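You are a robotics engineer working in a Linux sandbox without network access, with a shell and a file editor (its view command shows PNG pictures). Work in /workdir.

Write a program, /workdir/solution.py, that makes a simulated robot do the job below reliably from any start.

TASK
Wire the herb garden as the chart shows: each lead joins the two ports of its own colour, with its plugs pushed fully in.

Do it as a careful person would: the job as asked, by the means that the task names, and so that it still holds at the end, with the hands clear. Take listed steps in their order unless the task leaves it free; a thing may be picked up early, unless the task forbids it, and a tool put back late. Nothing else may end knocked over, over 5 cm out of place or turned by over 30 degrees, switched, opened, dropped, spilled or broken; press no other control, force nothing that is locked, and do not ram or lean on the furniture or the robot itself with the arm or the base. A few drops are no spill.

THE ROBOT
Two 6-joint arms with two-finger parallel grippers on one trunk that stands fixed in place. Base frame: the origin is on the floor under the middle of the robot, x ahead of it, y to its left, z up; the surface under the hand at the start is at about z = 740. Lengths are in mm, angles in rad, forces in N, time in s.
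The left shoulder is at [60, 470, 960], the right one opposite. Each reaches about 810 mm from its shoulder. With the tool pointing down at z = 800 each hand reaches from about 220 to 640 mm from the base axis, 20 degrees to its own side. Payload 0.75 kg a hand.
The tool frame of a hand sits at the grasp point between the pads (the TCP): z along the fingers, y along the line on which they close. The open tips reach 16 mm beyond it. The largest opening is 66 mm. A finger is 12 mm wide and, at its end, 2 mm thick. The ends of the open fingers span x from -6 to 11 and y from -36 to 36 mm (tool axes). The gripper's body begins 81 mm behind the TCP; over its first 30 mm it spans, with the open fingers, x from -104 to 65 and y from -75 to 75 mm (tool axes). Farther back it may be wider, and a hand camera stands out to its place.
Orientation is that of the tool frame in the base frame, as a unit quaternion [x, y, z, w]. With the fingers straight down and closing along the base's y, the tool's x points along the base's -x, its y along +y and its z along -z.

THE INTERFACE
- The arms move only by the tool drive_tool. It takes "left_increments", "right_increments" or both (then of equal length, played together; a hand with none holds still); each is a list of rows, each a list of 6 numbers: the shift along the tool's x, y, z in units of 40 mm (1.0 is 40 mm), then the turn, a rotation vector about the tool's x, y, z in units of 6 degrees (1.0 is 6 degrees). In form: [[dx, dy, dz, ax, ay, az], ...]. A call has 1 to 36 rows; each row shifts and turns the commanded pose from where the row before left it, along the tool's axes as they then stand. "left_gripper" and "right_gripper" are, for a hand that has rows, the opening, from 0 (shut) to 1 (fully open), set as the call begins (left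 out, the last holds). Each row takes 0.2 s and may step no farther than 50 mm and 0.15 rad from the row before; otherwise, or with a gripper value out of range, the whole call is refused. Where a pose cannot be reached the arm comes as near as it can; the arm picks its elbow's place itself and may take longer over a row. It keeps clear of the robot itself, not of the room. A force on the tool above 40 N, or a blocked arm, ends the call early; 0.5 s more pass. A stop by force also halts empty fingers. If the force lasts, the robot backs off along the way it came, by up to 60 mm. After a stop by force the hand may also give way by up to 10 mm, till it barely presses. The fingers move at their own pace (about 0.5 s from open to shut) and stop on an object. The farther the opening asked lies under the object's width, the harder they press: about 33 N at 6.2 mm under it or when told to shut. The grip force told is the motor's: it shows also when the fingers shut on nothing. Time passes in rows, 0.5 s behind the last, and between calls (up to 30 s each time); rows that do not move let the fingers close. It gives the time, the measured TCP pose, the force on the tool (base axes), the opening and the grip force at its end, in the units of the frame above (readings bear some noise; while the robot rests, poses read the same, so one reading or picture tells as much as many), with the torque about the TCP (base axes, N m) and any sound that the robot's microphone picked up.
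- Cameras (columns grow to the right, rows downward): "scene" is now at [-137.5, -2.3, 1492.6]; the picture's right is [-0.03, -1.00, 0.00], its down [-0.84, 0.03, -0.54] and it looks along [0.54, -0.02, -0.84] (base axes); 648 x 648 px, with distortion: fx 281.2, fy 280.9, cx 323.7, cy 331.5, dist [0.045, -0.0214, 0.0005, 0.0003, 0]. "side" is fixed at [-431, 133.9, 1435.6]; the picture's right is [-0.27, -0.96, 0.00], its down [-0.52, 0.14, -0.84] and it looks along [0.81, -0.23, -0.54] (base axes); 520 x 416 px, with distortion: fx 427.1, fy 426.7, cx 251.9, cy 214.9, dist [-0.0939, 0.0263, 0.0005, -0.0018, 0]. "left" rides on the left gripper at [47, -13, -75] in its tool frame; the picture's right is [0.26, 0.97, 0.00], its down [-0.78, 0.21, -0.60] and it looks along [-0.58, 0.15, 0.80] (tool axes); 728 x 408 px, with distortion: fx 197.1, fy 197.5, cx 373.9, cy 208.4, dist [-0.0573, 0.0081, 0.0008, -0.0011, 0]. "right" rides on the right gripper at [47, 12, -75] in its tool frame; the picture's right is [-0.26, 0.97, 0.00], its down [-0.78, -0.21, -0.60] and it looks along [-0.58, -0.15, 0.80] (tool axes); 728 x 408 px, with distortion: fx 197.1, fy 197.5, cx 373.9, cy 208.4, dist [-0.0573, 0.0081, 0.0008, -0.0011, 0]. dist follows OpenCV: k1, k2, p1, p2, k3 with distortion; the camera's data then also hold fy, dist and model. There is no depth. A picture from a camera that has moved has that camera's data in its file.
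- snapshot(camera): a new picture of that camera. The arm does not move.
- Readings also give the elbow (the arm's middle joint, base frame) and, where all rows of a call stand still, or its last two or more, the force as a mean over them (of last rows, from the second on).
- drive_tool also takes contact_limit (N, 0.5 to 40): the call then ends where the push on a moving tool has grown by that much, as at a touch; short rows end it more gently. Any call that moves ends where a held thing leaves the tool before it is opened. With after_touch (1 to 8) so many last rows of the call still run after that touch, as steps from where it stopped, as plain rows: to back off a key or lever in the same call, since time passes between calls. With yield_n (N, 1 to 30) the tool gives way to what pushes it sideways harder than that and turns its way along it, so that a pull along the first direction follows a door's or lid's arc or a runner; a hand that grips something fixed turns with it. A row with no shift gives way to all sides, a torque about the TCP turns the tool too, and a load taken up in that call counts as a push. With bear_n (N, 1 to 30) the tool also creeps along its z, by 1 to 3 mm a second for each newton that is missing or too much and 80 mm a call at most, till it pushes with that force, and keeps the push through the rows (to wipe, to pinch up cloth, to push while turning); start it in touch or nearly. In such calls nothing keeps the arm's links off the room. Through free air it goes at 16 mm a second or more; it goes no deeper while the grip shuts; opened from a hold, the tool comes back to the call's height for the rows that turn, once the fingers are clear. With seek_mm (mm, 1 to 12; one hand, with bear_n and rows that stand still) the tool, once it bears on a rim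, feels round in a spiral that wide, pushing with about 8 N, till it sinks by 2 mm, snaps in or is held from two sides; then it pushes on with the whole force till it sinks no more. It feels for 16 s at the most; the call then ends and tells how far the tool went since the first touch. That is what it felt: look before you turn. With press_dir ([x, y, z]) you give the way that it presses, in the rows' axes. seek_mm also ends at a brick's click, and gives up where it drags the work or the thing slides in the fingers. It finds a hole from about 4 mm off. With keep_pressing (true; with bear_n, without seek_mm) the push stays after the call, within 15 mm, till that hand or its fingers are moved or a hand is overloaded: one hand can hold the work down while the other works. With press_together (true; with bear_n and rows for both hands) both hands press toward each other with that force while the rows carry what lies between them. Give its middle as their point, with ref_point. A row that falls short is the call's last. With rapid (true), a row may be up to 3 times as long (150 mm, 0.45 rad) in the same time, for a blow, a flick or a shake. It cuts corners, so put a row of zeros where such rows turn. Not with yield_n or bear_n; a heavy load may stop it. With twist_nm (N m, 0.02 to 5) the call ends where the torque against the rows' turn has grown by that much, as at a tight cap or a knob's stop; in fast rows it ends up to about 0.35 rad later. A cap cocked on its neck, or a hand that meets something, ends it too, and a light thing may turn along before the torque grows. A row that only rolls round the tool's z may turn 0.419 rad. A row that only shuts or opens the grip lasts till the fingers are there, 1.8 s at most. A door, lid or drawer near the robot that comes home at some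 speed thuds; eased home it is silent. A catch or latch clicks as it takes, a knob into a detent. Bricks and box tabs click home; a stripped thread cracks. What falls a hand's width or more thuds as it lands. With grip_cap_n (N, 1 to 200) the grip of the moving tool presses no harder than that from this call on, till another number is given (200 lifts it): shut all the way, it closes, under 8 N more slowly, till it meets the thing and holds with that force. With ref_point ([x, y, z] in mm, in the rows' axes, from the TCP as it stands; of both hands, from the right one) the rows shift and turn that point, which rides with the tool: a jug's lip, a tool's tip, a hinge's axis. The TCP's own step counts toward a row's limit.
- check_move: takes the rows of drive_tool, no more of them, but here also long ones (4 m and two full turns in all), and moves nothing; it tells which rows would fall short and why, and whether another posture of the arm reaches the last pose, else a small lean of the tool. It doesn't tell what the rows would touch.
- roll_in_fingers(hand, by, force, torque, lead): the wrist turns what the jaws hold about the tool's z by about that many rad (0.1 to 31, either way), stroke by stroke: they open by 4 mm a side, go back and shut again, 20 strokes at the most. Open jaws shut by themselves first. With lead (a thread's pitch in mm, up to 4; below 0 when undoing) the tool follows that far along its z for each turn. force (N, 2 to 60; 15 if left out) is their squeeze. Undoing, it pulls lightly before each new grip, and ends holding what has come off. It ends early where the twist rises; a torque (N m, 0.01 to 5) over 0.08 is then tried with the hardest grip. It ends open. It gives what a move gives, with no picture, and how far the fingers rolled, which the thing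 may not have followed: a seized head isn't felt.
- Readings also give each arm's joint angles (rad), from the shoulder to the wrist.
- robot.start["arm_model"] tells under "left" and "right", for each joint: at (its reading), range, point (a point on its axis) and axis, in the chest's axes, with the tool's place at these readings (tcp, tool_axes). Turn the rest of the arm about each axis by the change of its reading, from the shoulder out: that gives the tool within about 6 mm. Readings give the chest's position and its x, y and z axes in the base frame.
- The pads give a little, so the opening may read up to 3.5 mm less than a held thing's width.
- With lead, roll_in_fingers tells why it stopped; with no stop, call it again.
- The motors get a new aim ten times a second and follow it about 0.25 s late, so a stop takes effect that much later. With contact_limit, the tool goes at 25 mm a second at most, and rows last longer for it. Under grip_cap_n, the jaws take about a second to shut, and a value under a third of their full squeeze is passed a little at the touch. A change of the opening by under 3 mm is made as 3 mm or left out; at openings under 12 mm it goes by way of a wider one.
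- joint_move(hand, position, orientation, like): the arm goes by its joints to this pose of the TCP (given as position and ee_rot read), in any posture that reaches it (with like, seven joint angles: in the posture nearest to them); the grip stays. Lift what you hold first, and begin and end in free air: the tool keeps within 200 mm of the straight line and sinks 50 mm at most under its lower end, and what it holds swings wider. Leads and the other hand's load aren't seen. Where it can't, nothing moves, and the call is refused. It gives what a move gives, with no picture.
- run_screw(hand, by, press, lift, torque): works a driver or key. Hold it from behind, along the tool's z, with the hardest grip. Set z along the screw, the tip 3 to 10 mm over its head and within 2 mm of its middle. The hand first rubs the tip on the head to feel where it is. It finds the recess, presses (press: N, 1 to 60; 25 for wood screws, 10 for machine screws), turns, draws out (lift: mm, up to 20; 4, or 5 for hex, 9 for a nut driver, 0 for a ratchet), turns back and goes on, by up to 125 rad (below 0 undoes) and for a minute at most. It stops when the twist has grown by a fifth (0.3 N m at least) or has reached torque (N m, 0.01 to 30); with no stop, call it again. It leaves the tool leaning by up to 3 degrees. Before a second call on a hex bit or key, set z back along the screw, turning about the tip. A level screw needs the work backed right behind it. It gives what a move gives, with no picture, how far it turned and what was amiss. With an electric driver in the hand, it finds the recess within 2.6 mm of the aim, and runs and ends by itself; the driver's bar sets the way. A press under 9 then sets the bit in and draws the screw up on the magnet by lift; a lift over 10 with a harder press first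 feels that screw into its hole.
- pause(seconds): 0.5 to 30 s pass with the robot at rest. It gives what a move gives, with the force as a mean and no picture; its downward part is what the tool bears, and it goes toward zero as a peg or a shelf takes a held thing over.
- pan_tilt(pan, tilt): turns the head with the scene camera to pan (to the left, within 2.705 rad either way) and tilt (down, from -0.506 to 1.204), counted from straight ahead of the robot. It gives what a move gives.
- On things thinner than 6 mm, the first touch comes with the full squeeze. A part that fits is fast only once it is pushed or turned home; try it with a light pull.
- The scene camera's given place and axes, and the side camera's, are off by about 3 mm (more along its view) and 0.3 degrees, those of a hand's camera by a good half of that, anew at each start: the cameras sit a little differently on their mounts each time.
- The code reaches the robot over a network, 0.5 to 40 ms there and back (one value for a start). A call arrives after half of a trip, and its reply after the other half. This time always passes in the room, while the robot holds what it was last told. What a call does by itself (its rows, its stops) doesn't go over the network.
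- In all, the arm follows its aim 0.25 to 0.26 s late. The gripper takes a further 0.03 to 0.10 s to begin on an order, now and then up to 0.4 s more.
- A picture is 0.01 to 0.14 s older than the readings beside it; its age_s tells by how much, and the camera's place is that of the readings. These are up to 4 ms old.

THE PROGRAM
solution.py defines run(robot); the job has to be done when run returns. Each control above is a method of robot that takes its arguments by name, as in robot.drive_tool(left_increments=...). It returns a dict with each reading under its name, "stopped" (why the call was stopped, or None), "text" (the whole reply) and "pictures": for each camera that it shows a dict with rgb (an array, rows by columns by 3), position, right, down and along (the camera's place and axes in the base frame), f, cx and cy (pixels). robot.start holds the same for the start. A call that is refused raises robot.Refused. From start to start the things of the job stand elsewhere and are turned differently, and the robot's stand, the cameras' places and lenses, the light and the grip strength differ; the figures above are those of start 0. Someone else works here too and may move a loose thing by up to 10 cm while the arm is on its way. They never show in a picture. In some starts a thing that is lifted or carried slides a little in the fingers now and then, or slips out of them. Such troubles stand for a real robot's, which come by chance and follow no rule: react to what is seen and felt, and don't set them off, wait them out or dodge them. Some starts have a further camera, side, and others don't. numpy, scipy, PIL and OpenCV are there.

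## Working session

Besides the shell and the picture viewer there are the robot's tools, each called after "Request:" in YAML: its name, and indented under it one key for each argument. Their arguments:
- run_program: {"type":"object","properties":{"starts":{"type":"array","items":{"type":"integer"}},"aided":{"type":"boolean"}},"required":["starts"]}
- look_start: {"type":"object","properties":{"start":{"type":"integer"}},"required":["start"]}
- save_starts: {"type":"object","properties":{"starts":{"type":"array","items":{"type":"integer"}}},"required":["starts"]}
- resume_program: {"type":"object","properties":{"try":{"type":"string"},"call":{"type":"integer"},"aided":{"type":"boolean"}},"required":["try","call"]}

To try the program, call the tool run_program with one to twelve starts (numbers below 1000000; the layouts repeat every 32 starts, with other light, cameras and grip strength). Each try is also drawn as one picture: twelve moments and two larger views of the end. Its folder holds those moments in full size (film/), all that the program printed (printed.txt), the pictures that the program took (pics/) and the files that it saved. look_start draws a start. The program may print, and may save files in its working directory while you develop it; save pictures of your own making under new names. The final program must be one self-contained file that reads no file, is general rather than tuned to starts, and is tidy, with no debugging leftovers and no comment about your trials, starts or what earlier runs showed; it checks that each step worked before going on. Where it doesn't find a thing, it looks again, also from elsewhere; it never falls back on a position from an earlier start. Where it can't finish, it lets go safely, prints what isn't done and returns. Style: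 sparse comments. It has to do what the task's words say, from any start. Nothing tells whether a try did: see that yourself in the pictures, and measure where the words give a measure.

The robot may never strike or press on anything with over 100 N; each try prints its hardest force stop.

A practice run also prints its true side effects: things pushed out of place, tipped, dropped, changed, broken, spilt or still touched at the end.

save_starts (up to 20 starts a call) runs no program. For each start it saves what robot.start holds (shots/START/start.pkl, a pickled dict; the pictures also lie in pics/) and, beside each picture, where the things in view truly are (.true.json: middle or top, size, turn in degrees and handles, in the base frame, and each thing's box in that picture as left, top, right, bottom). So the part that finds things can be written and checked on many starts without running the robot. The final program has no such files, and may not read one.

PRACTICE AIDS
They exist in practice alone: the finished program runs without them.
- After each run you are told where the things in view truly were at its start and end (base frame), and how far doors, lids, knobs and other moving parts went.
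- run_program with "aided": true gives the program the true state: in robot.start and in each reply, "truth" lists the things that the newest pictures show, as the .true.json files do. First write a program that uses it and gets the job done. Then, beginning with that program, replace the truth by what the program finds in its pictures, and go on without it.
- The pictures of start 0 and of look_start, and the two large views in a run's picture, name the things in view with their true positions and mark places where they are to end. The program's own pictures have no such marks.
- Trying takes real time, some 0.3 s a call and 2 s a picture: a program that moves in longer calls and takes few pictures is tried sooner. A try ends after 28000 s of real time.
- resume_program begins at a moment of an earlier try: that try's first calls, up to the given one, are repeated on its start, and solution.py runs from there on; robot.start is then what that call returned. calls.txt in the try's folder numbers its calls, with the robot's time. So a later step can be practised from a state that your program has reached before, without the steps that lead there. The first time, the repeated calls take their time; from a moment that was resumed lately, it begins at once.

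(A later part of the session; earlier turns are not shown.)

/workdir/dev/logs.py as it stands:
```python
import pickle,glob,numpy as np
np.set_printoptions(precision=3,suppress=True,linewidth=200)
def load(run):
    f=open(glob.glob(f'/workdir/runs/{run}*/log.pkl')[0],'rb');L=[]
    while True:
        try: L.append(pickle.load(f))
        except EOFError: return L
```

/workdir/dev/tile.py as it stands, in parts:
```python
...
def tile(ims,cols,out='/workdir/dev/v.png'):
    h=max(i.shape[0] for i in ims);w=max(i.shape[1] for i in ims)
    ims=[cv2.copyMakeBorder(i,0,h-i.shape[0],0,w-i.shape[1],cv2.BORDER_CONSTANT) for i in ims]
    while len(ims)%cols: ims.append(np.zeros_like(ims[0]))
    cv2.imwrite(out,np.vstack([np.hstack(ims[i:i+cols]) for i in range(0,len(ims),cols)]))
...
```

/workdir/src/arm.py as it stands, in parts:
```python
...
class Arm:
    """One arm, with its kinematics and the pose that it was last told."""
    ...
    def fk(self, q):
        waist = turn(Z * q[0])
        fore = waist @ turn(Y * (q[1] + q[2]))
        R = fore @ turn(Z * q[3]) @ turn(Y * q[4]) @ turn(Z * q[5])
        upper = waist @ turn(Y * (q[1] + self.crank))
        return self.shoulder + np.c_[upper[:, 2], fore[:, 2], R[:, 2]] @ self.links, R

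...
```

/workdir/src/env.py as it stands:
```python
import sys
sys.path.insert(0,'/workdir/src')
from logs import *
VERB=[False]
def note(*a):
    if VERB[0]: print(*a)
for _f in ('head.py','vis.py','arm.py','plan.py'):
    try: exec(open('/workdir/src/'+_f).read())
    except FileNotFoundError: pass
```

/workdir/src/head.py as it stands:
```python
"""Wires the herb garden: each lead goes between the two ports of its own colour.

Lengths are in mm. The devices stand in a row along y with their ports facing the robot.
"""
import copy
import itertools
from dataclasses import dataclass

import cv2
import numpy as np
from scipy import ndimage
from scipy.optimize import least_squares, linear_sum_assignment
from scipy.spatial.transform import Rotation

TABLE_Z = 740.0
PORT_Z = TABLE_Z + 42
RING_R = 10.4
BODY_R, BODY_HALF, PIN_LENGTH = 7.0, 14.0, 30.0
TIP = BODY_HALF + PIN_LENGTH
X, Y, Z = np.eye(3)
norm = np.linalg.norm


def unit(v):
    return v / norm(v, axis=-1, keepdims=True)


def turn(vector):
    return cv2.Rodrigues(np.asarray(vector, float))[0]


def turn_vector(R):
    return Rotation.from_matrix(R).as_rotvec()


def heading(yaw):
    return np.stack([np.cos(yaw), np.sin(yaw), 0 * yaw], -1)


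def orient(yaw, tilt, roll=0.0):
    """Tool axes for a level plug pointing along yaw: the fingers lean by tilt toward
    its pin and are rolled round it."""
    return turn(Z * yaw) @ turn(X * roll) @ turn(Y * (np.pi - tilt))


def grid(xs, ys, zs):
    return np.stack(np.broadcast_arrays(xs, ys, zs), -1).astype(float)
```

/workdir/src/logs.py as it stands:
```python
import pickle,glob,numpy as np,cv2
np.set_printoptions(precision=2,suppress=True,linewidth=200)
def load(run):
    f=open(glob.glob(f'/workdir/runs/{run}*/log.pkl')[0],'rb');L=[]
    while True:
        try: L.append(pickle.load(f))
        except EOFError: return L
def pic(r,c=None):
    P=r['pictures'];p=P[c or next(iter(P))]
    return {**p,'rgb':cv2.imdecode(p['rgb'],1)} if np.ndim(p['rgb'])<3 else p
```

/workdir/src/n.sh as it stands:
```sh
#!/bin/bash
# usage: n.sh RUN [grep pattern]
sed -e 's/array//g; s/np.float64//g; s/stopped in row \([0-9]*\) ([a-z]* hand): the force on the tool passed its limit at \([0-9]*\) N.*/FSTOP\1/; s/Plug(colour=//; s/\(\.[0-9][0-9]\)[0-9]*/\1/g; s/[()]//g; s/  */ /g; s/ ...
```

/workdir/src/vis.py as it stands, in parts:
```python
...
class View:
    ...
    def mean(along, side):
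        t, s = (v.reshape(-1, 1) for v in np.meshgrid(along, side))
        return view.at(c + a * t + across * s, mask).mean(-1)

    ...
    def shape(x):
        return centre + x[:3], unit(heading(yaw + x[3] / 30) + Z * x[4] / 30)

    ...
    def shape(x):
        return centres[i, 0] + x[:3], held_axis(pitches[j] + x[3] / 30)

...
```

View /workdir/dev/v.png

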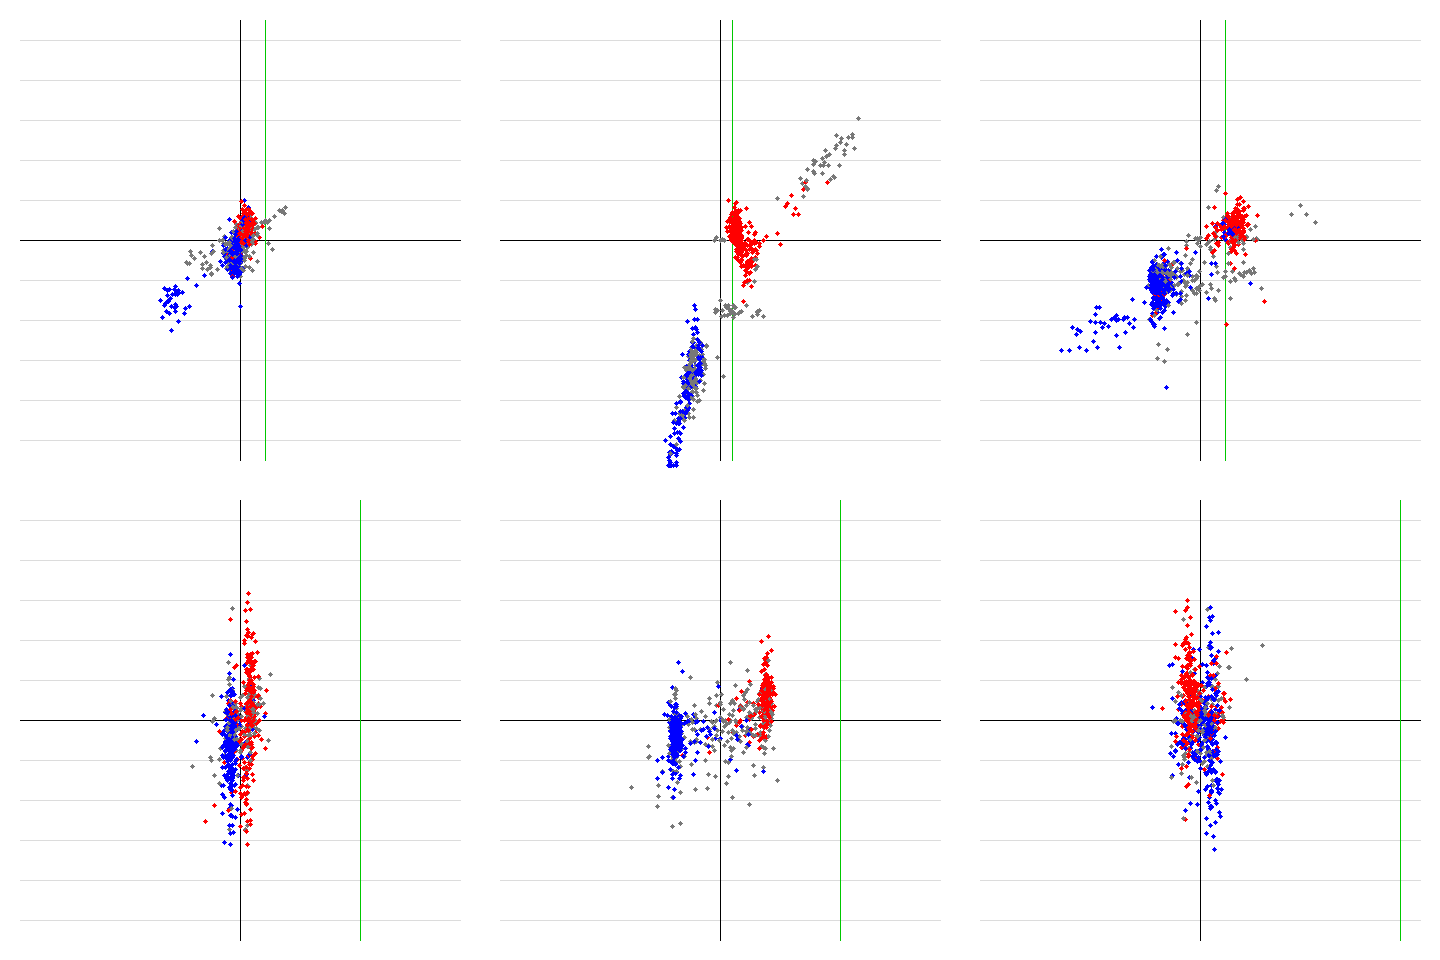

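```bash
cd /workdir/src; cat > a7.py <<'E'
from env import *
import pickle
L=load('013')
class Rb: start=L[0][2]
arms={n:Arm(Rb,n) for n in ('left','right')}
O=pickle.load(open('/workdir/dev/cq13.pkl','rb'))
for n,a in arms.items():
    E=[o for o in O if o['n']==n]
    dp=[];dr=[]
    for o in E:
        j=np.delete(o['joints'],2);p,R=a.fk(j);dp.append(o['p']-p);dr.append(turn_vector(o['R']@R.T)*1e3)
    print(n,'dp',np.mean(dp,0),np.std(dp,0),'dr',np.mean(dr,0),np.std(dr,0))
# the idle arm's readings over time
for i in range(200,212):
    r=L[i][2]
    if 'left_position' in r: print(r['left_position'],r['left_ee_rot'],r['left_joint angles'],r['left_force'])
for i in range(112,132):
    r=L[i][2]
    if 'right_position' in r: print(L[i][0][:4],r['right_position'],r['right_ee_rot'],r['right_joint angles'],r['right_force'])
r=L[115][2];p=r['pictures']['right'];print({k:v for k,v in p.items() if k!='rgb'})
E
python3 a7.py
```

```text
left dp [  -0.16 -525.28   -0.15] [  0.28 201.73   0.27] dr [-99.4   -0.08  -0.47] [ 340.75    1.65 1744.06]
right dp [-0.05 -0.08 -0.2 ] [0.28 0.28 0.27] dr [-0.07 -0.58 -0.61] [1.31 1.11 1.27]
[287.9, 484.8, 1028.6] [0.0, 0.995, -0.009, -0.099] [-0.068, -0.291, 0.0, 1.997, 0.003, 1.637, -0.07] [-0.2, -0.5, 0.8]
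[287.9, 484.8, 1028.6] [0.0, 0.995, -0.009, -0.099] [-0.068, -0.291, 0.0, 1.997, 0.003, 1.637, -0.07] [0.0, -0.2, 0.3]
[287.9, 484.8, 1028.6] [0.0, 0.995, -0.009, -0.099] [-0.068, -0.291, 0.0, 1.997, 0.003, 1.637, -0.07] [0.1, -0.6, -0.3]
[287.9, 484.8, 1028.6] [0.0, 0.995, -0.009, -0.099] [-0.068, -0.291, 0.0, 1.997, 0.003, 1.637, -0.07] [0.8, 0.9, 0.0]
[287.9, 484.8, 1028.6] [0.0, 0.995, -0.009, -0.099] [-0.068, -0.291, 0.0, 1.997, 0.003, 1.637, -0.07] [-0.7, 0.5, -0.2]
[287.9, 484.8, 1028.6] [0.0, 0.995, -0.009, -0.099] [-0.068, -0.291, 0.0, 1.997, 0.003, 1.637, -0.07] [-0.2, -0.4, 0.5]
[287.9, 484.8, 1028.6] [0.0, 0.995, -0.009, -0.099] [-0.068, -0.291, 0.0, 1.997, 0.003, 1.637, -0.07] [-0.3, -0.2, -0.6]
[287.9, 484.8, 1028.6] [0.0, 0.995, -0.009, -0.099] [-0.068, -0.291, 0.0, 1.997, 0.003, 1.637, -0.07] [-0.2, -0.2, 0.7]
[287.9, 484.8, 1028.6] [0.0, 0.995, -0.009, -0.099] [-0.068, -0.291, 0.0, 1.997, 0.003, 1.637, -0.07] [-0.4, 0.4, -0.5]
[287.9, 484.8, 1028.6] [0.0, 0.995, -0.009, -0.099] [-0.068, -0.291, 0.0, 1.997, 0.003, 1.637, -0.07] [-0.4, 0.4, 0.5]
[287.9, 484.8, 1028.6] [0.0, 0.995, -0.009, -0.099] [-0.068, -0.291, 0.0, 1.997, 0.003, 1.637, -0.07] [0.4, 0.3, 0.3]
driv [319.9, -111.8, 821.3] [0.0, 0.967, -0.006, 0.254] [1.148, 0.44, 0.0, 1.908, -0.747, 0.728, 1.702] [-4.8, -9.9, 4.2]
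driv [377.7, -111.9, 788.5] [-0.003, 0.968, -0.01, 0.252] [1.025, 0.581, 0.0, 1.789, -0.77, 0.658, 1.611] [-7.2, -10.4, 4.6]
driv [395.6, -112.1, 786.6] [-0.002, 0.968, -0.006, 0.249] [0.986, 0.606, 0.0, 1.747, -0.747, 0.646, 1.555] [-7.0, -7.9, 4.9]
driv [396.2, -110.9, 787.6] [-0.003, 0.967, -0.008, 0.254] [0.988, 0.606, 0.0, 1.745, -0.763, 0.648, 1.567] [3.5, 3.7, -6.0]
driv [397.2, -111.5, 787.6] [-0.002, 0.968, -0.006, 0.252] [0.984, 0.604, 0.0, 1.745, -0.754, 0.646, 1.56] [-1.0, -0.6, -5.2]
driv [403.5, -109.9, 792.2] [-0.007, 0.966, -0.005, 0.257] [0.976, 0.604, 0.0, 1.731, -0.757, 0.646, 1.541] [-3.8, -4.8, -4.2]
driv [409.0, -108.8, 785.3] [-0.001, 0.969, -0.005, 0.246] [0.962, 0.632, 0.0, 1.696, -0.716, 0.651, 1.503] [-17.1, -14.1, 5.5]
driv [389.1, -111.3, 785.2] [-0.003, 0.968, -0.008, 0.252] [1.0, 0.602, 0.0, 1.763, -0.766, 0.644, 1.587] [8.3, 12.1, -8.1]
driv [395.1, -111.0, 788.4] [-0.001, 0.968, -0.004, 0.251] [0.988, 0.6, 0.0, 1.749, -0.752, 0.644, 1.564] [-3.2, -2.3, -5.0]
driv [396.3, -111.2, 789.3] [-0.002, 0.967, -0.004, 0.253] [0.986, 0.6, 0.0, 1.749, -0.756, 0.644, 1.564] [-1.4, -1.7, -6.0]
driv [395.3, -110.7, 789.5] [0.0, 0.967, -0.005, 0.254] [0.99, 0.6, 0.0, 1.747, -0.756, 0.649, 1.569] [-0.2, -2.7, -6.5]
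driv [402.8, -110.3, 793.0] [0.0, 0.967, -0.002, 0.254] [0.974, 0.599, 0.0, 1.733, -0.745, 0.646, 1.545] [-1.1, -0.5, -4.7]
driv [409.1, -109.8, 784.7] [-0.001, 0.97, -0.007, 0.244] [0.96, 0.632, 0.0, 1.696, -0.709, 0.653, 1.496] [-17.8, -14.3, 5.8]
driv [389.9, -111.6, 785.0] [-0.003, 0.968, -0.009, 0.25] [0.998, 0.604, 0.0, 1.759, -0.761, 0.646, 1.58] [7.8, 12.0, -8.1]
{'position': array([ 318.3, -100.4,  827.9]), 'right': array([0.22, 0.97, 0.11]), 'down': array([ 0.39, -0.19,  0.9 ]), 'along': array([ 0.89, -0.16, -0.42]), 'f': 197.1, 'cx': 373.9, 'cy': 208.4, 'fy': 197.5, 'dist': array([-0.06,  0.01,  0.  , -0.  ,  0.  ]), 'model': 'radial', 'age_s': 0.038}
```

```bash
cd /workdir/src; cat > a8.py <<'E'
from env import *
import pickle
L=load('013')
class Rb: start=L[0][2]
arms={n:Arm(Rb,n) for n in ('left','right')}
O=pickle.load(open('/workdir/dev/cq13.pkl','rb'))
for n,a in arms.items():
  E=[o for o in O if o['n']==n and o['ok'] and 0<o['rows']<=8 and o['p'][2]>768 and not(o['p'][0]>400 and o['op']<14 and o['p'][2]<800)]
  q=np.array([o['q'] for o in E]);dq=np.array([o['q']-o['q0'] for o in E])*1e3;d=np.array([o['qc']-o['q'] for o in E])*1e3;tau=np.array([o['tau'] for o in E])
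  up=np.sin(q[:,1]+a.crank);fo=np.sin(q[:,1]+q[:,2]);ha=np.array([ (o['R'][:2,2]@[np.cos(o['q'][0]),np.sin(o['q'][0])]) for o in E])
  for j in range(6):
   for s in (1,-1):
    m=s*dq[:,j]>12
    A=np.ones((len(E),1))
    if j==1: A=np.c_[A,up,fo,ha]
    if j==2: A=np.c_[A,fo,ha]
    if j==4: A=np.c_[A,ha]
    A=A[m]
    x=least_squares(lambda x:A@x-d[m,j],np.zeros(A.shape[1]),loss='soft_l1').x
    t=least_squares(lambda x:A@x-tau[m,j],np.zeros(A.shape[1]),loss='soft_l1',f_scale=0.1).x
    res=A@x-d[m,j]
    print(n,j,s,m.sum(),x,'res',np.percentile(abs(res),[50,90]),'| tau',t,np.percentile(abs(A@t-tau[m,j]),[50,90]))
  print(np.percentile(np.c_[up,fo,ha],[5,50,95],axis=0))
E
python3 a8.py
```

```text
left 0 1 17 [4.13] res [1.71 4.67] | tau [0.17] [0.09 0.27]
left 0 -1 16 [-3.13] res [1.75 3.9 ] | tau [-0.15] [0.17 0.29]
left 1 1 16 [ 15.22 -35.44   6.41  -0.7 ] res [0.83 2.14] | tau [ 1.61  1.14 -0.91  0.04] [0.12 0.44]
left 1 -1 29 [-11.33 -35.94 -13.15  -4.63] res [1.2  4.02] | tau [-1.07 -1.96 -1.18 -0.59] [0.1  0.25]
left 2 1 21 [0.78 5.51 4.05] res [2.27 6.24] | tau [ 2.83 -1.72 -0.32] [0.1  0.34]
left 2 -1 20 [  4.91 -26.73  -1.3 ] res [1.8  7.05] | tau [-1.85 -0.2  -0.48] [0.09 0.29]
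left 3 1 21 [2.15] res [ 5.19 13.96] | tau [0.05] [0.02 0.09]
left 3 -1 20 [-2.2] res [ 5.02 11.53] | tau [-0.06] [0.02 0.06]
left 4 1 22 [ 6.96 -7.31] res [3.34 8.13] | tau [ 0.37 -0.03] [0.02 0.04]
left 4 -1 15 [-5.53 -6.49] res [3.05 7.42] | tau [-0.35 -0.03] [0.02 0.06]
left 5 1 27 [4.17] res [ 4.32 17.12] | tau [-0.] [0.03 0.07]
left 5 -1 24 [-0.64] res [ 4.52 10.21] | tau [-0.] [0.04 0.09]
[[ 0.35  0.58 -0.53]
 [ 0.6   0.62  0.25]
 [ 0.8   0.85  0.34]]
right 0 1 117 [3.14] res [1.76 3.81] | tau [0.23] [0.09 0.27]
right 0 -1 129 [-3.59] res [1.4  3.76] | tau [-0.24] [0.1  0.28]
right 1 1 144 [  9.27 -13.7   -1.91  -3.38] res [1.49 4.09] | tau [0.71 0.87 0.72 0.16] [0.11 0.32]
right 1 -1 132 [-15.1  -24.44 -15.98  -7.13] res [1.95 5.02] | tau [-0.81 -2.28 -1.46  0.08] [0.13 0.36]
right 2 1 129 [ 7.23 -6.53  0.4 ] res [1.97 5.48] | tau [ 2.13 -1.4   0.54] [0.11 0.31]
right 2 -1 134 [-9.71 -5.27  3.85] res [2.15 5.21] | tau [-1.59 -0.2   0.01] [0.15 0.39]
right 3 1 124 [2.94] res [ 5.98 18.83] | tau [0.07] [0.02 0.09]
right 3 -1 156 [-6.25] res [ 4.97 14.27] | tau [-0.08] [0.02 0.06]
right 4 1 107 [ 5.93 -4.07] res [2.52 8.1 ] | tau [ 0.38 -0.02] [0.02 0.05]
right 4 -1 132 [-2.87  0.53] res [2.06 6.66] | tau [-0.37 -0.01] [0.02 0.05]
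right 5 1 162 [4.84] res [ 5.11 14.19] | tau [-0.04] [0.02 0.1 ]
right 5 -1 133 [-2.18] res [ 6.43 19.98] | tau [0.02] [0.04 0.11]
[[ 0.16  0.39 -0.34]
 [ 0.55  0.55  0.33]
 [ 0.89  0.92  0.44]]
```

```bash
cd /workdir/src; cat > a9.py <<'E'
from env import *
import pickle
L=load('013')
class Rb: start=L[0][2]
arms={n:Arm(Rb,n) for n in ('left','right')}
O=pickle.load(open('/workdir/dev/cq13.pkl','rb'))
def jac(a,q,pt):
    p,R=a.fk(q);p=p+R@pt;J=[]
    for e in np.eye(6):
        p1,R1=a.fk(q+1e-5*e);J.append((p1+R1@pt-p)/1000/1e-5)
    return np.array(J).T
def model(a,q):
    R=a.fk(q)[1];up=np.sin(q[1]+a.crank);fo=np.sin(q[1]+q[2]);ha=R[:2,2]@[np.cos(q[0]),np.sin(q[0])]
    l=.6*up+.4*fo+.15*ha
    mid=np.array([0,-3-29.5*l,-.5-6.3*fo,0,1-4*ha,0]);half=np.array([3.5,12+11.5*l,7.5,4,4.5,3])
    fr=np.array([.24,.76+2.7*l,1.6]);f0=np.array([0,-1.1*l,-.3*fo])
    return mid,half,fr,f0
rows=[]
for o in O:
    if not(o['ok'] and o['rows']): continue
    a=arms[o['n']];q=o['q'];mid,half,fr,f0=model(a,q);d=(o['qc']-q)*1e3-mid
    s=np.clip(d/half,-1,1)
    Jw=jac(a,q,np.array([0,0,-a.links[2]]))[:,:3]
    ft=-(o['f']+np.linalg.solve(Jw.T,s[:3]*fr+f0))
    if norm(ft)<7 or q[4]<.4: continue
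    face=o['p'][2]>775
    if not face and ft[2]>-7: continue
    pt=np.array([-33,-3,39]) if face else np.array([0,0,16])
    rows.append((face,jac(a,q,pt).T@ft,d-s*half,ft))
print(len(rows),sum(r[0] for r in rows))
for face in (True,False):
    T=np.array([r[1] for r in rows if r[0]==face]);D=np.array([r[2] for r in rows if r[0]==face])
    print('face',face,'mean f',np.mean([r[3] for r in rows if r[0]==face],0))
    for j in range(6):
        c=(T[:,j]@D[:,j])/(T[:,j]@T[:,j]);print(j,'rms tau %.2f rms d %.1f  mrad/Nm %.2f res %.1f'%(np.sqrt((T[:,j]**2).mean()),np.sqrt((D[:,j]**2).mean()),c,(D[:,j]-c*T[:,j]).std()))
E
python3 a9.py
```

```text
138 70
face True mean f [ 6.34  1.32 -1.45]
0 rms tau 1.46 rms d 8.9  mrad/Nm 5.22 res 4.5
1 rms tau 1.34 rms d 2.2  mrad/Nm 0.41 res 2.0
2 rms tau 3.95 rms d 7.9  mrad/Nm 1.34 res 5.1
3 rms tau 0.84 rms d 10.5  mrad/Nm 9.98 res 6.3
4 rms tau 1.60 rms d 3.6  mrad/Nm 1.12 res 2.7
5 rms tau 0.17 rms d 7.5  mrad/Nm 3.85 res 7.3
face False mean f [  3.22   0.58 -16.6 ]
0 rms tau 0.80 rms d 3.2  mrad/Nm 2.82 res 2.3
1 rms tau 6.23 rms d 22.9  mrad/Nm 3.60 res 4.5
2 rms tau 2.56 rms d 1.8  mrad/Nm 0.16 res 1.8
3 rms tau 0.33 rms d 3.9  mrad/Nm 1.16 res 3.8
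4 rms tau 1.94 rms d 12.3  mrad/Nm 5.11 res 5.8
5 rms tau 0.00 rms d 7.3  mrad/Nm -7912284482.19 res 7.2
```

```bash
cd /workdir; tail -3 runs/013*/calls.txt | cut -c1-200; W=200 src/n.sh 013 '^PLUG|^MOVE|RESULT|FAIL|final|spot|laid' | sed -n '14,120p' | cut -c1-150 | awk '!/unseen/' | head -70
```

```text
2012 2715.7 s drive_tool
2013 2722.7 s drive_tool
2014 2723.4 s joint_move
 spot 3.94, 'red', centre=[308., -380., 747.], yaw=-1.17
 laid [0.4 0.2 -0.1] 12.50
PLUG 'red', centre=[299., -374., 747.], yaw=5.15 right [30. 0. 0.] [448. -106. 782.] 0.00
 RESULT red True
 final [[451.0, -108.0, 782.0], -91.0, 91]
MOVE 'red', centre=[378., 190., 747.], yaw=2.35 left [-15. 10.]
 spot 3.05, 'red', centre=[308., 190., 747.], yaw=1.57
 laid [0.7 -0.1 9.9] 12.50
PLUG 'red', centre=[305., 200., 747.], yaw=2.61 left [30. -8. 0.] [448. 198. 782.] 3.07
 FAIL red no entry
 spot 2.88, 'red', centre=[308., 260., 747.], yaw=1.96
 laid [-0.5 -1. 6.1] 12.50
PLUG 'blue', centre=[369., -445., 747.], yaw=5.05 right [30. 0. -12.] [448. -426. 782.] 3.67
 FAIL blue turned
PLUG 'blue', centre=[369., -446., 747.], yaw=1.71 right [30. -8. -12.] [448. -426. 782.] 6.74
 FAIL blue turned
PLUG 'blue', centre=[368., -445., 747.], yaw=-1.36 right [30. 0. -12.] [448. -426. 782.] 3.67
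 RESULT blue True
 final [[446.0, -430.0, 782.0], -97.0, 91]
PLUG 'green', centre=[336., 89., 747.], yaw=1.65 right [30. 0. 0.] [448. -234. 782.] 0.00
 FAIL green no entry
 spot 4.46, 'green', centre=[300., 110., 747.], yaw=1.57
 laid [0.6 -3.2 1.5] 12.50
PLUG 'green', centre=[298., 100., 747.], yaw=1.49 right [30. 0. 0.] [448. -234. 782.] 0.00
 FAIL green no entry
 spot 5.01, 'green', centre=[284., 140., 747.], yaw=1.57
 laid [-3. -5.3 -2.9] 12.50
PLUG 'green', centre=[276., 131., 747.], yaw=1.49 right [30. 0. 0.] [448. -234. 782.] 0.00
 FAIL green no entry
 spot 5.46, 'green', centre=[316., 140., 747.], yaw=1.17
 laid [-3.1 -2.4 0.1] 12.50
PLUG 'green', centre=[305., 137., 747.], yaw=1.12 right [30. 0. 0.] [448. -234. 782.] 0.00
 FAIL green no entry
 spot 5.72, 'green', centre=[284., 170., 747.], yaw=1.17
 laid [-0.9 -1.8 3.4] 12.50
PLUG 'green', centre=[276., 168., 747.], yaw=1.22 right [30. 0. 0.] [448. -234. 782.] 0.46
 RESULT green False
 final [[434.0, -234.0, 781.0], 87.0, 91]
MOVE 'yellow', centre=[413., 69., 747.], yaw=3.32 left [-15. 18.]
PLUG 'red', centre=[342., -12., 747.], yaw=1.12 left [25. -15. 0.] [448. 198. 782.] 8.32
 RESULT red False
 final [[442.0, 177.0, 803.0], 149.0, 140]
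MOVE 'yellow', centre=[448., 146., 747.], yaw=4.10 left [-15. 34.]
PLUG 'green', centre=[261., -244., 747.], yaw=5.31 right [30. 0. -6.] [448. -336. 782.] 1.26
 FAIL green missed
MOVE 'orange', centre=[249., 240., 747.], yaw=1.49 left [15. 0.]
 spot 5.38, 'orange', centre=[284., 150., 747.], yaw=1.57
 laid [0. -0.1 -0.3] 12.50
PLUG 'green', centre=[262., -274., 747.], yaw=5.49 right [30. 0. -6.] [448. -336. 782.] 1.26
 FAIL green no entry
 spot 2.95, 'green', centre=[300., -300., 747.], yaw=-0.78
 laid [-0.2 2.2 4.6] 12.50
PLUG 'green', centre=[289., -296., 747.], yaw=5.57 right [30. 0. -6.] [448. -336. 782.] 1.26
 FAIL green no entry
 spot 2.94, 'green', centre=[308., -260., 747.], yaw=-0.78
 laid [1.3 6.7 10.8] 12.50
PLUG 'green', centre=[297., -255., 747.], yaw=5.57 right [30. 0. -6.] [448. -336. 782.] 1.26
 RESULT green True
 final [[447.0, -340.0, 782.0], 92.0, 91]
PLUG 'orange', centre=[241., -399., 747.], yaw=4.81 right [30. 0. 12.] [448. -526. 782.] 2.87
 FAIL orange missed
PLUG 'orange', centre=[241., -399., 747.], yaw=4.81 right [30. 0. 12.] [448. -526. 782.] 2.87
 FAIL orange missed
PLUG 'orange', centre=[241., -400., 747.], yaw=4.81 right [30. 0. 12.] [448. -526. 782.] 2.87
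 FAIL orange missed
PLUG 'orange', centre=[241., -399., 747.], yaw=4.81 right [30. 0. 12.] [448. -526. 782.] 2.87
 FAIL orange missed
PLUG 'orange', centre=[241., -400., 747.], yaw=4.81 right [30. 0. 12.] [448. -526. 782.] 2.87
 FAIL orange missed
PLUG 'orange', centre=[241., -399., 747.], yaw=4.81 right [30. 0. 12.] [448. -526. 782.] 2.87
```

```bash
cd /workdir; W=200 src/n.sh 013 | awk '/PLUG .blue/{c++} c==1' | head -24;  W=200 src/n.sh 013 | grep -B32 -m1 "PLUG 'blue'" | cut -c1-160; cat dev/tile.py
```

```text
PLUG 'blue', centre=[369., -445., 747.], yaw=5.05 right [30. 0. -12.] [448. -426. 782.] 3.67
 pic 488 right
 ring [459.2 -434.8 779.2] 72
 pic 490 right
 ring [458.5 -434.4 779.2] 72
 mouth [458.5 -434.4 779.2] [10.5 -8.4 -2.8]
 pic 494 right
 lying 1.29 [373.5 -452.5 747. ] 275.83 [374.2, -454.1, 740.3], [0.2, -1. , 0.1], 0.82
 pic 496 right
 lying 1.30 [373.2 -457.6 740.3] 279.17 [373.5, -451.3, 741.7], [0.1, -1. , 0. ], 0.81
 pic 498 right
 lying 1.00 [372. -448.8 741.7] 109.58 [373.3, -454.6, 739.2], [-0.1, 1. , -0.1], 0.46
 FAIL blue turned
 resync [-0.2 -0.3 0.4] [0.5 -0.2 4.4]
 pic 503 scene
 red [1.0, [324., 219.], 45]
 orange [1.17, [247., 239.], 90, 0.91, [238., -369.], 265, 0.52, [249., 210.], 276]
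 yellow [0.99, [317., -254.], 285, 0.77, [442., 67.], 156, 0.45, [334., 34.], 55]
 green [0.89, [308., -286.], 275, 0.84, [336., 88.], 95]
 blue [0.6, [281., 96.], 265, 0.55, [369., -446.], 111]
 pic 456 left
 held [6.6, -1.6, 14.2], 29.9, 0.42 12.50 [[410.0, 201.0, 775.0], -90.0, 88]
 ring [458.3 190.5 781.4] 48
 aim [-12.2 2.1 -8. ]
 pic 458 left
 held [6.6, -1.8, 14.7], 30.1, 0.52 12.50 [[410.0, 200.0, 776.0], -90.0, 88]
 ring [458. 190.4 781.2] 50
 aim [-11. 2.1 -7.5]
 entered [-0. 1.6 -7.4] [4.5 1.5 -0. ] [-5. 1.5 -10. ]
 pic 463 left
 held [6.3, -1.6, 14.7], 29.8, 0.53 12.50 [[408.0, 200.0, 778.0], -90.0, 88]
 ring [457.8 190.5 781.4] 46
 aim [-12.9 2.2 -5. ]
 pic 465 left
 held [6.6, -1.7, 15. ], 30.0, 0.53 12.50 [[409.0, 200.0, 779.0], -90.0, 88]
 ring [457.9 190.5 781. ] 46
 aim [-12.7 1.5 -4.3]
 pic 467 left
 held [6.4, -1.6, 14.7], 30.6, 0.55 12.50 [[409.0, 200.0, 779.0], -90.0, 88]
 ring [458. 190.7 781.2] 47
 aim [-12.1 1.1 -4. ]
 entered [-0. 3.3 -10.3] [0.1 -1.5 -4.3] [-16.3 9.9 -1.2]
 FAIL red no entry
 spot 2.88, 'red', centre=[308., 260., 747.], yaw=1.96
 laid [-0.5 -1. 6.1] 12.50
 resync [-0.2 0.3 0.3] [1.2 0.1 4.8]
 pic 485 scene
 red [1.02, [324., 219.], 45]
 orange [1.17, [247., 239.], 90, 0.92, [238., -369.], 265, 0.59, [249., 212.], 276]
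 yellow [0.99, [317., -254.], 285, 0.78, [442., 67.], 156, 0.44, [334., 34.], 55]
 green [0.89, [308., -286.], 275, 0.84, [336., 88.], 95]
 blue [0.57, [281., 98.], 81, 0.53, [369., -445.], 290]
PLUG 'blue', centre=[369., -445., 747.], yaw=5.05 right [30. 0. -12.] [448. -426. 782.] 3.67
import cv2,sys,numpy as np,glob,os
def tile(ims,cols,out='/workdir/dev/v.png'):
    h=max(i.shape[0] for i in ims);w=max(i.shape[1] for i in ims)
    ims=[cv2.copyMakeBorder(i,0,h-i.shape[0],0,w-i.shape[1],cv2.BORDER_CONSTANT) for i in ims]
    while len(ims)%cols: ims.append(np.zeros_like(ims[0]))
    cv2.imwrite(out,np.vstack([np.hstack(ims[i:i+cols]) for i in range(0,len(ims),cols)]))
def load(run,n,scale=1,crop=None):
    f=glob.glob(f'/workdir/runs/{run}*/pics/{int(n):03d}_*.png')[0]
    im=cv2.imread(f)
    if crop: im=im[crop[1]:crop[3],crop[0]:crop[2]]
    if 'left' in f or 'right' in f: im=im[::-1,::-1]
    im=cv2.resize(im,None,fx=scale,fy=scale,interpolation=cv2.INTER_CUBIC if scale>1 else cv2.INTER_AREA)
    cv2.putText(im,str(n),(3,16),0,0.55,(255,0,255),2)
    return im
if __name__=='__main__':
    run,cols,scale=sys.argv[1],int(sys.argv[2]),float(sys.argv[3])
    crop=None;ns=sys.argv[4:]
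    if ',' in ns[0]: crop=list(map(int,ns[0].split(',')));ns=ns[1:]
    tile([load(run,n,scale,crop) for n in ns],cols)
```

```bash
cd /workdir/src; cat > v.py <<'E'
# usage: v.py RUN cols scale [x0,y0,x1,y1] callnums...
import sys;sys.path.insert(0,'/workdir/dev')
from logs import *
from tile import tile
run,cols,scale=sys.argv[1],int(sys.argv[2]),float(sys.argv[3]);ns=sys.argv[4:];crop=None
if ',' in ns[0]: crop=list(map(int,ns[0].split(',')));ns=ns[1:]
L=load(run);ims=[]
for n in ns:
    name,k,r=L[int(n)];im=np.ascontiguousarray(pic(r)['rgb'][...,::-1])
    if k.get('camera') in('left','right'): im=im[::-1,::-1]
    if crop: im=im[crop[1]:crop[3],crop[0]:crop[2]]
    im=cv2.resize(np.ascontiguousarray(im),None,fx=scale,fy=scale,interpolation=cv2.INTER_CUBIC if scale>1 else cv2.INTER_AREA)
    cv2.putText(im,str(n),(3,16),0,0.55,(255,0,255),2);ims.append(im)
tile(ims,cols)
E
W=170 ./n.sh 013 | awk "/PLUG 'orange'/{c++} c==1" | head -22; W=170 ./n.sh 013 | awk "/PLUG 'red', centre=.342/{c=1} /MOVE/{c=0} c==1" | head -48;  W=170 ./n.sh 013 | grep -B12 "green missed"
```

```text
PLUG 'orange', centre=[241., -399., 747.], yaw=4.81 right [30. 0. 12.] [448. -526. 782.] 2.87
 pic 1430 right
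 ring [458.4 -528. 777.6] 72
 pic 1432 right
 ring [457.6 -528.2 777.4] 72
 mouth [457.6 -528.2 777.4] [9.6 -2.2 -4.6]
 pic 1437 right
 lying 1.25 [246. -402.5 747. ] 279.17 [246.2, -405.8, 742.7], [0.1, -1. , 0. ], 0.73
 pic 1439 right
 lying 1.26 [246.2 -407.3 742.7] 279.17 [246.6, -404.3, 743.9], [0.1, -1. , -0. ], 0.82
 CUT right None ["right hand out of reach, approached as far as the arm can: row 2 row 2: the arm would meet the robot's body; short by 9.0 mm and 0.0 rad"]
 pic 1441 right
 lying 1.27 [246.1 -404.8 743.9] 279.17 [246.6, -405.1, 742.8], [0.1, -1. , 0. ], 0.73
 fingers blocked 1.01 at 0 12.50 12.50 covered 0.00
 CUT right None ["right hand out of reach, approached as far as the arm can: row 1 row 1: the arm would meet the robot's body; short by 5.0 mm and 0.0 rad"]
 CUT right None ["right hand out of reach, approached as far as the arm can: row 1 row 1: the arm would meet the robot's body; short by 6.0 mm and 0.0 rad"]
 touch [-13.1 -1.9 -21.8] [-1. -1.7 -4.6]
 CUT right None ["right hand out of reach, approached as far as the arm can: row 1 row 1: the arm would meet the robot's body; short by 7.0 mm and 0.01 rad"]
 CUT right None ["right hand out of reach, approached as far as the arm can: row 1 row 1: the arm would meet the robot's body; short by 5.0 mm and 0.01 rad"]
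 touch [-11.3 -0.4 -22.3] [2.3 3.9 -8.6]
 shut 0.00 [13.4 -3.1 35.3]
 FAIL orange missed
PLUG 'red', centre=[342., -12., 747.], yaw=1.12 left [25. -15. 0.] [448. 198. 782.] 8.32
 pic 1054 left
 ring [459.4 191. 781. ] 72
 pic 1056 left
 ring [458.1 191.6 781. ] 72
 mouth [458.1 191.6 781. ] [10.1 -6.4 -1. ]
 pic 1060 left
 lying 1.13 [359.5 -11.5 747. ] 50.83 [357. , -14. , 745.2], [0.6, 0.8, 0. ], 0.78
 pic 1062 left
 lying 1.23 [360. -9. 745.2] 55.42 [353.9, -16.2, 745. ], [0.6, 0.8, 0. ], 0.73
 pic 1064 left
 lying 1.30 [360.9 -7.2 745. ] 55.42 [356.1, -12.6, 746.8], [0.6, 0.8, -0.2], 0.68
 fingers blocked 2.36 at 3 9.50 9.50 covered 0.05
 CUT left FSTOP4
 touch [2.4 5. -5.6] [4.6 -13.9 -2.9]
 touch [2.4 5. -5.6] [4.6 -13.9 -2.9]
 shut 12.80 [2.7 -1.7 19.4]
 pic 1073 left
 held [9.6, -2.9, 10.4], 30.6, 0.38 12.80 [[331.0, 2.0, 809.0], 140.0, 88]
 pic 1077 left
 held [8.6, 5.8, 45.6], 28.4, 0.28 12.50 [[416.0, 199.0, 780.0], 98.0, 95]
 ring [458.6 191.2 780.6] 39
 aim [5.9 6.7 -27.8]
 pic 1079 left
 held None 12.50 [[398.0, 189.0, 808.0], 98.0, 95]
 aim [-11. -2.2 0.1]
 entered [-0. -1.8 -0.6] [8.8 -0.8 -0.2] [-7.2 7.6 3.9]
 press 14 0 [413.1 183.4 816.1] [-25.9 13.6 3.2] None None
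 after [413.1 183.4 816.1] [-23.2 11.2 4.3]
 pic 1084 left
 held [11. , 12.3, 132.7], -43.7, 0.3 12.50 [[422.0, 189.0, 802.0], 111.0, 102]
 depth 22.23 False
 press 18 3 [440.5 176.1 818.9] [1.4 -8. 3.9] None FSTOP17
 after [440.3 175.9 818.7] [1.1 -7.7 2.6]
 pic 1087 left
 held [7.5, 12.7, 153.8], -71.4, 0.47 12.50 [[445.0, 181.0, 807.0], 146.0, 143]
 depth 45.19 False
 press 20 0 [441.1 174.1 818.3] [2.2 -5.3 1.4] None FSTOP5
 after [441. 174.1 818.2] [2.6 -5.7 1.6]
 pic 1090 left
 held [6.8, 11.4, 146. ], -70.4, 0.44 12.50 [[446.0, 179.0, 807.0], 147.0, 144]
 depth 41.38 False
 press 22 4 [442.4 172.1 818.8] [2.6 -4.6 0.2] None FSTOP4
 after [442.2 172.1 818.7] [-4.2 2.1 0.1]
 pic 1093 left
 held [-19.9, 30.2, 289.4], -70.2, 0.48 12.50 [[445.0, 176.0, 807.0], 147.0, 143]
 depth 122.47 False
 press 26 0 [442.6 170.3 817.4] [6.2 -7.6 1.5] None FSTOP5
 pic 1125 right
 lying 1.30 [262.5 -245. 747. ] 304.58 [264.1, -246.5, 745.2], [0.6, -0.8, -0.1], 0.84
 pic 1127 right
 lying 1.30 [263.6 -246. 745.2] 304.58 [264.4, -246.3, 744.8], [0.6, -0.8, -0.1], 0.84
 CUT right None ["right hand out of reach, approached as far as the arm can: row 2 row 2: the arm would meet the robot's body; short by 9.0 mm and 0.0 rad"]
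 pic 1129 right
 lying 1.26 [263.9 -246.3 744.8] 304.58 [264.9, -246.9, 743.5], [0.6, -0.8, -0.1], 0.76
 fingers blocked 4.02 at 6 12.50 9.50 covered 0.00
 CUT right None ["right hand out of reach, approached as far as the arm can: row 1 row 1: the arm would meet the robot's body; short by 4.0 mm and 0.0 rad"]
 touch [-3.3 2. -12.4] [0.6 -2.3 -9.1]
 touch [-1.9 6.4 -20.9] [0.6 -2.9 -10. ]
 shut 0.00 [9.2 -3. 31. ]
 FAIL green missed
```

```bash
cd /workdir/src; python3 v.py 013 3 1.6 200,60,520,330 1064 1073 1077 494 496 498
```

```text
Traceback (most recent call last):
  File "/workdir/src/v.py", line 9, in <module>
    name,k,r=L[int(n)];im=np.ascontiguousarray(pic(r)['rgb'][...,::-1])
                                               ^^^
NameError: name 'pic' is not defined
```

View /workdir/dev/v.png

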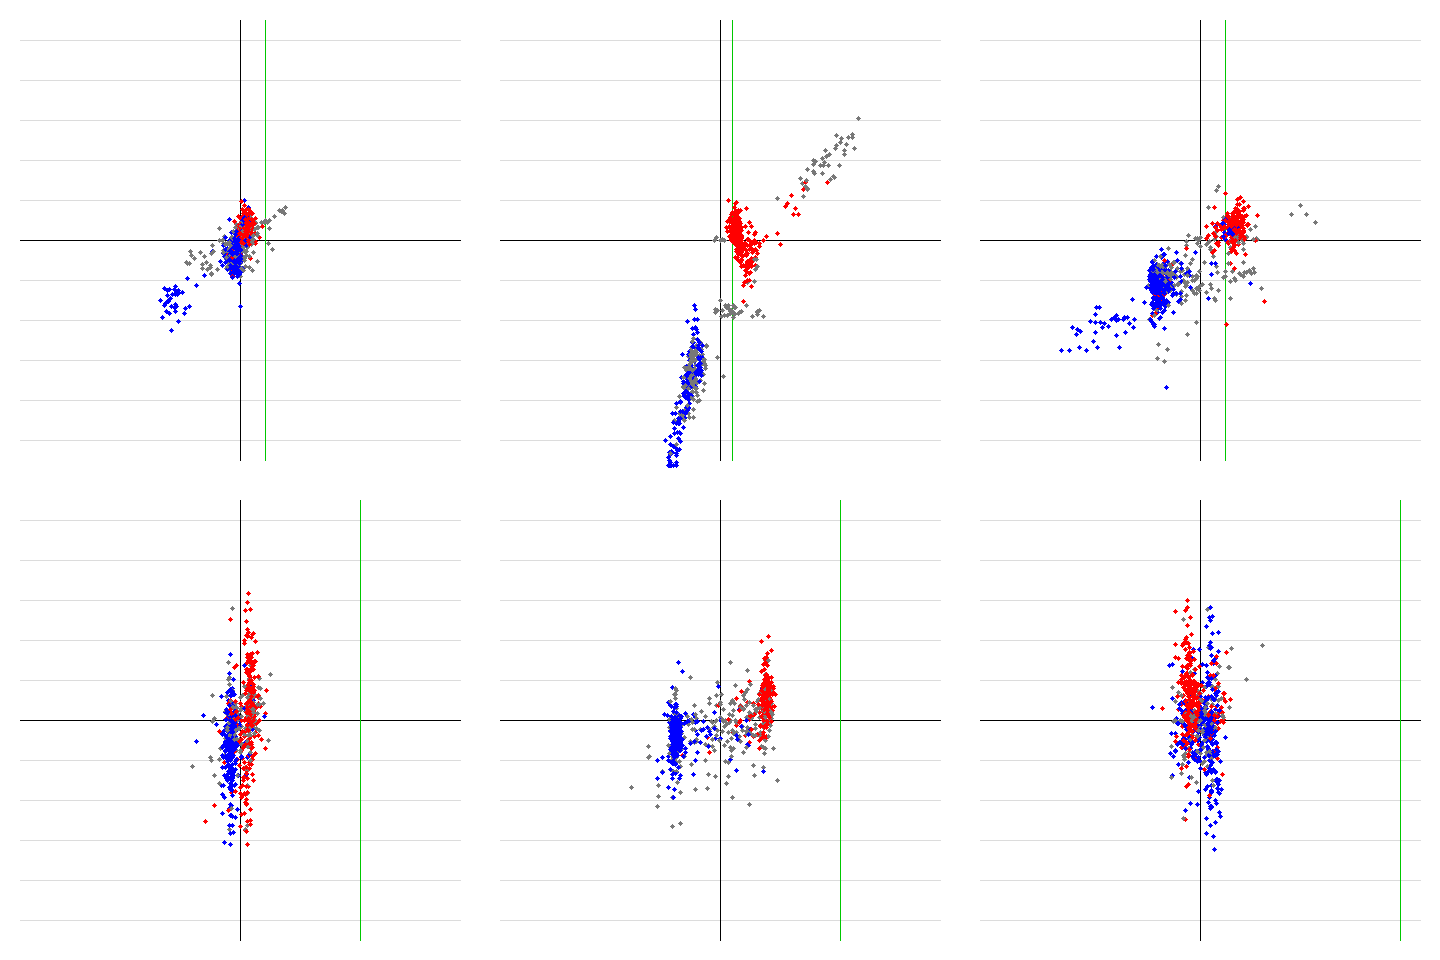

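```bash
cd /workdir/src; sed -i "s|sys.path.insert(0,'/workdir/dev')|sys.path.append('/workdir/dev')|" v.py; python3 v.py 013 3 1.55 200,40,520,310 1064 1073 1077 494 496 498
```

```text
(no output)
```

View /workdir/dev/v.png

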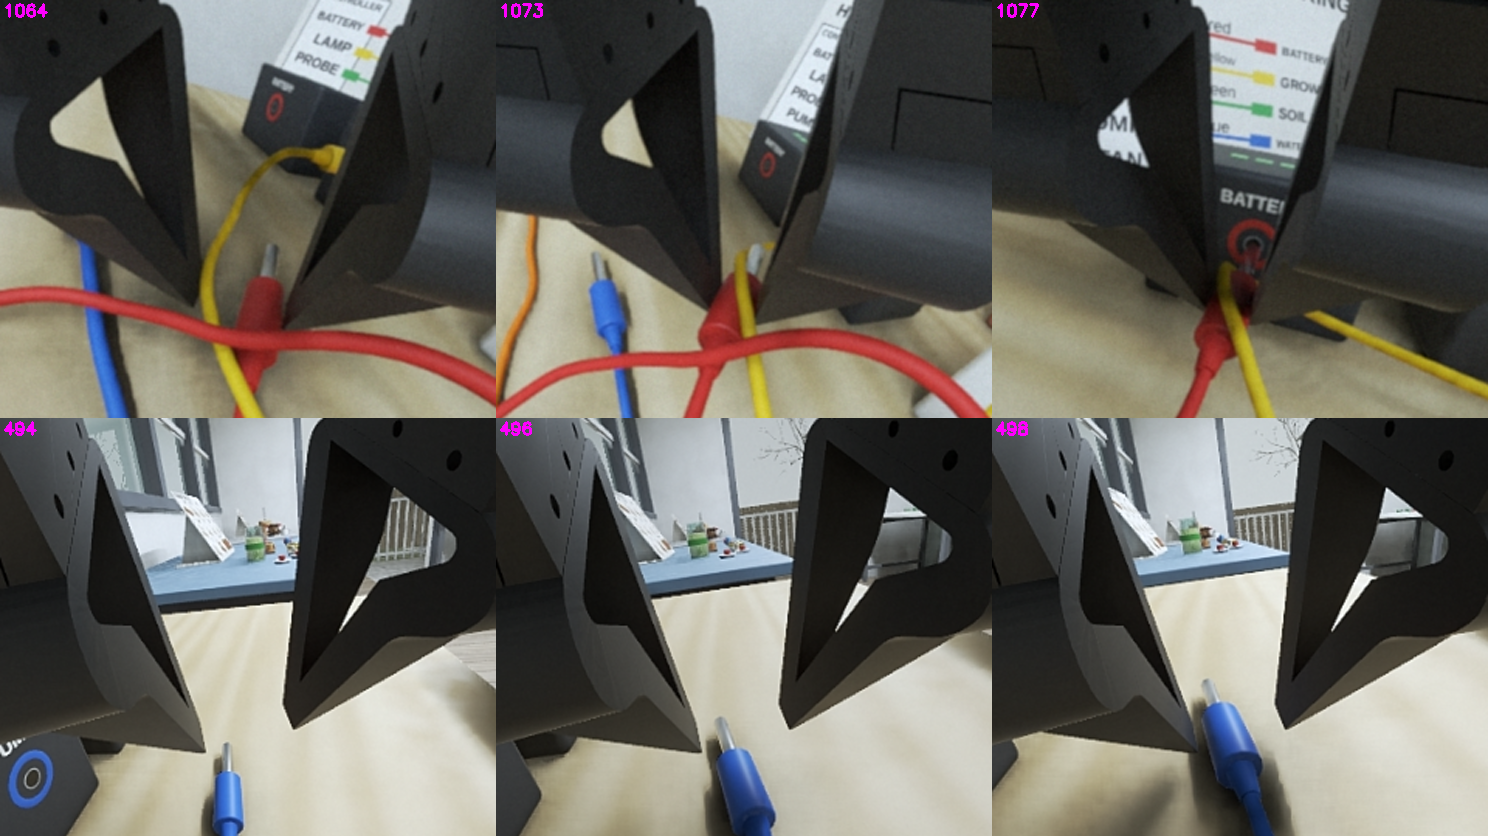

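```bash
cd /workdir/src; grep -n "scene" ../runs/013*/notes.txt | sed -n '12,16p;24p'; python3 - <<'E'
import cv2
a=cv2.imread('/workdir/start0/pics/000_side.png');print(a.shape)
E
python3 v.py 013 1 2.6 60,170,600,450 1051 1424; cat x1.py
```

```text
526:      pic 518 scene
600:      pic 585 scene
682:      pic 674 scene
772:      pic 765 scene
862:      pic 855 scene
1296:      pic 1267 scene
(416, 520, 3)
def run(robot):
    robot=Rec(robot);A=Arm(robot,'right');A.send([],still=1)
    p0,R0=A.p-X*6,A.R;mouth=np.array([456.,p0[1],p0[2]-13])
    def truth():
        robot.snapshot(camera='right');return [(t['centre'],t['yaw'],t['tilt']) for t in robot.truth if t['name']=='red plug' and t['centre'][1]<0]
    def back(err):
        for i in range(4):
            A.relax();W=turn(np.radians([0,2*(-1)**i,3*(-1)**(i//2)]));A.send([(mouth+W@(A.p-mouth)-X*12,W@A.R)],still=1) if A.p[0]>p0[0]+10 else None
        W=turn(np.radians([0,err[1],err[0]]));A.line(mouth+W@(p0-mouth),W@R0,3);A.relax(still=1);note('back',A.p,truth())
    def raw(rows,**k):
        r=robot.drive_tool(right_increments=rows,**k);A.read(r);A.aim=A.p,A.R
        note('  ',A.p,np.degrees(turn_vector(A.R@R0.T)),A.force,r['stopped'],[l[:150] for l in r['text'].split('\n') if not l.startswith(('left','right_','chest','head','time','stops so'))])
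    def dither(amp,shift,F):
        c=[A.p.copy(),A.R.copy()];Fs=[];off=np.array([6.,0,0])
        for i in range(20):
            a=i*np.pi/2;u=np.array([0,np.sin(a),np.cos(a)]);W=turn(np.radians(amp)*u)
            ok=A.send([(mouth+W@(c[0]+off-mouth)+shift*np.cross(u,X),W@c[1])]);Fs.append(A.force)
            m=np.mean(Fs[-4:],0) if len(Fs)>3 else np.array([0.,0,0])
            off+=[np.clip((F+m[0])/8,-1,2),m[1]/12,m[2]/12]
            if not ok: c=[A.p.copy(),A.R.copy()];off=np.array([4.,0,0]);Fs=[]
            if i%2: note('  ',i,A.p,np.degrees(turn_vector(A.R@R0.T)),A.force,m,off)
            if A.p[0]>440 and i%2: break
    d=list(A.R.T@X)
    back((0,0));note('yield');raw([[0]*6]*15,bear_n=15,yield_n=2,press_dir=d);raw([[0]*6]*15,bear_n=20,yield_n=2,press_dir=d);note(truth());A.send([],still=1)
    for amp,shift in((3,0),(0,3)):
        for err in((0,0),(-3,0)):
            back(err);note('dither',amp,shift,err);dither(amp,shift,16);note(truth())
    A.relax(still=1);A.send([],still=3,opening=26);note(truth())Traceback (most recent call last):
  File "/workdir/src/v.py", line 9, in <module>
    name,k,r=L[int(n)];im=np.ascontiguousarray(pic(r)['rgb'][...,::-1])
                                               ~~~^^^
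  File "/workdir/src/logs.py", line 9, in pic
    P=r['pictures'];p=P[c or next(iter(P))]
                             ~~~~^^^^^^^^^
StopIteration
```

```bash
cd /workdir/src; python3 v.py 013 1 2.6 60,170,600,450 855 1267
```

```text
(no output)
```

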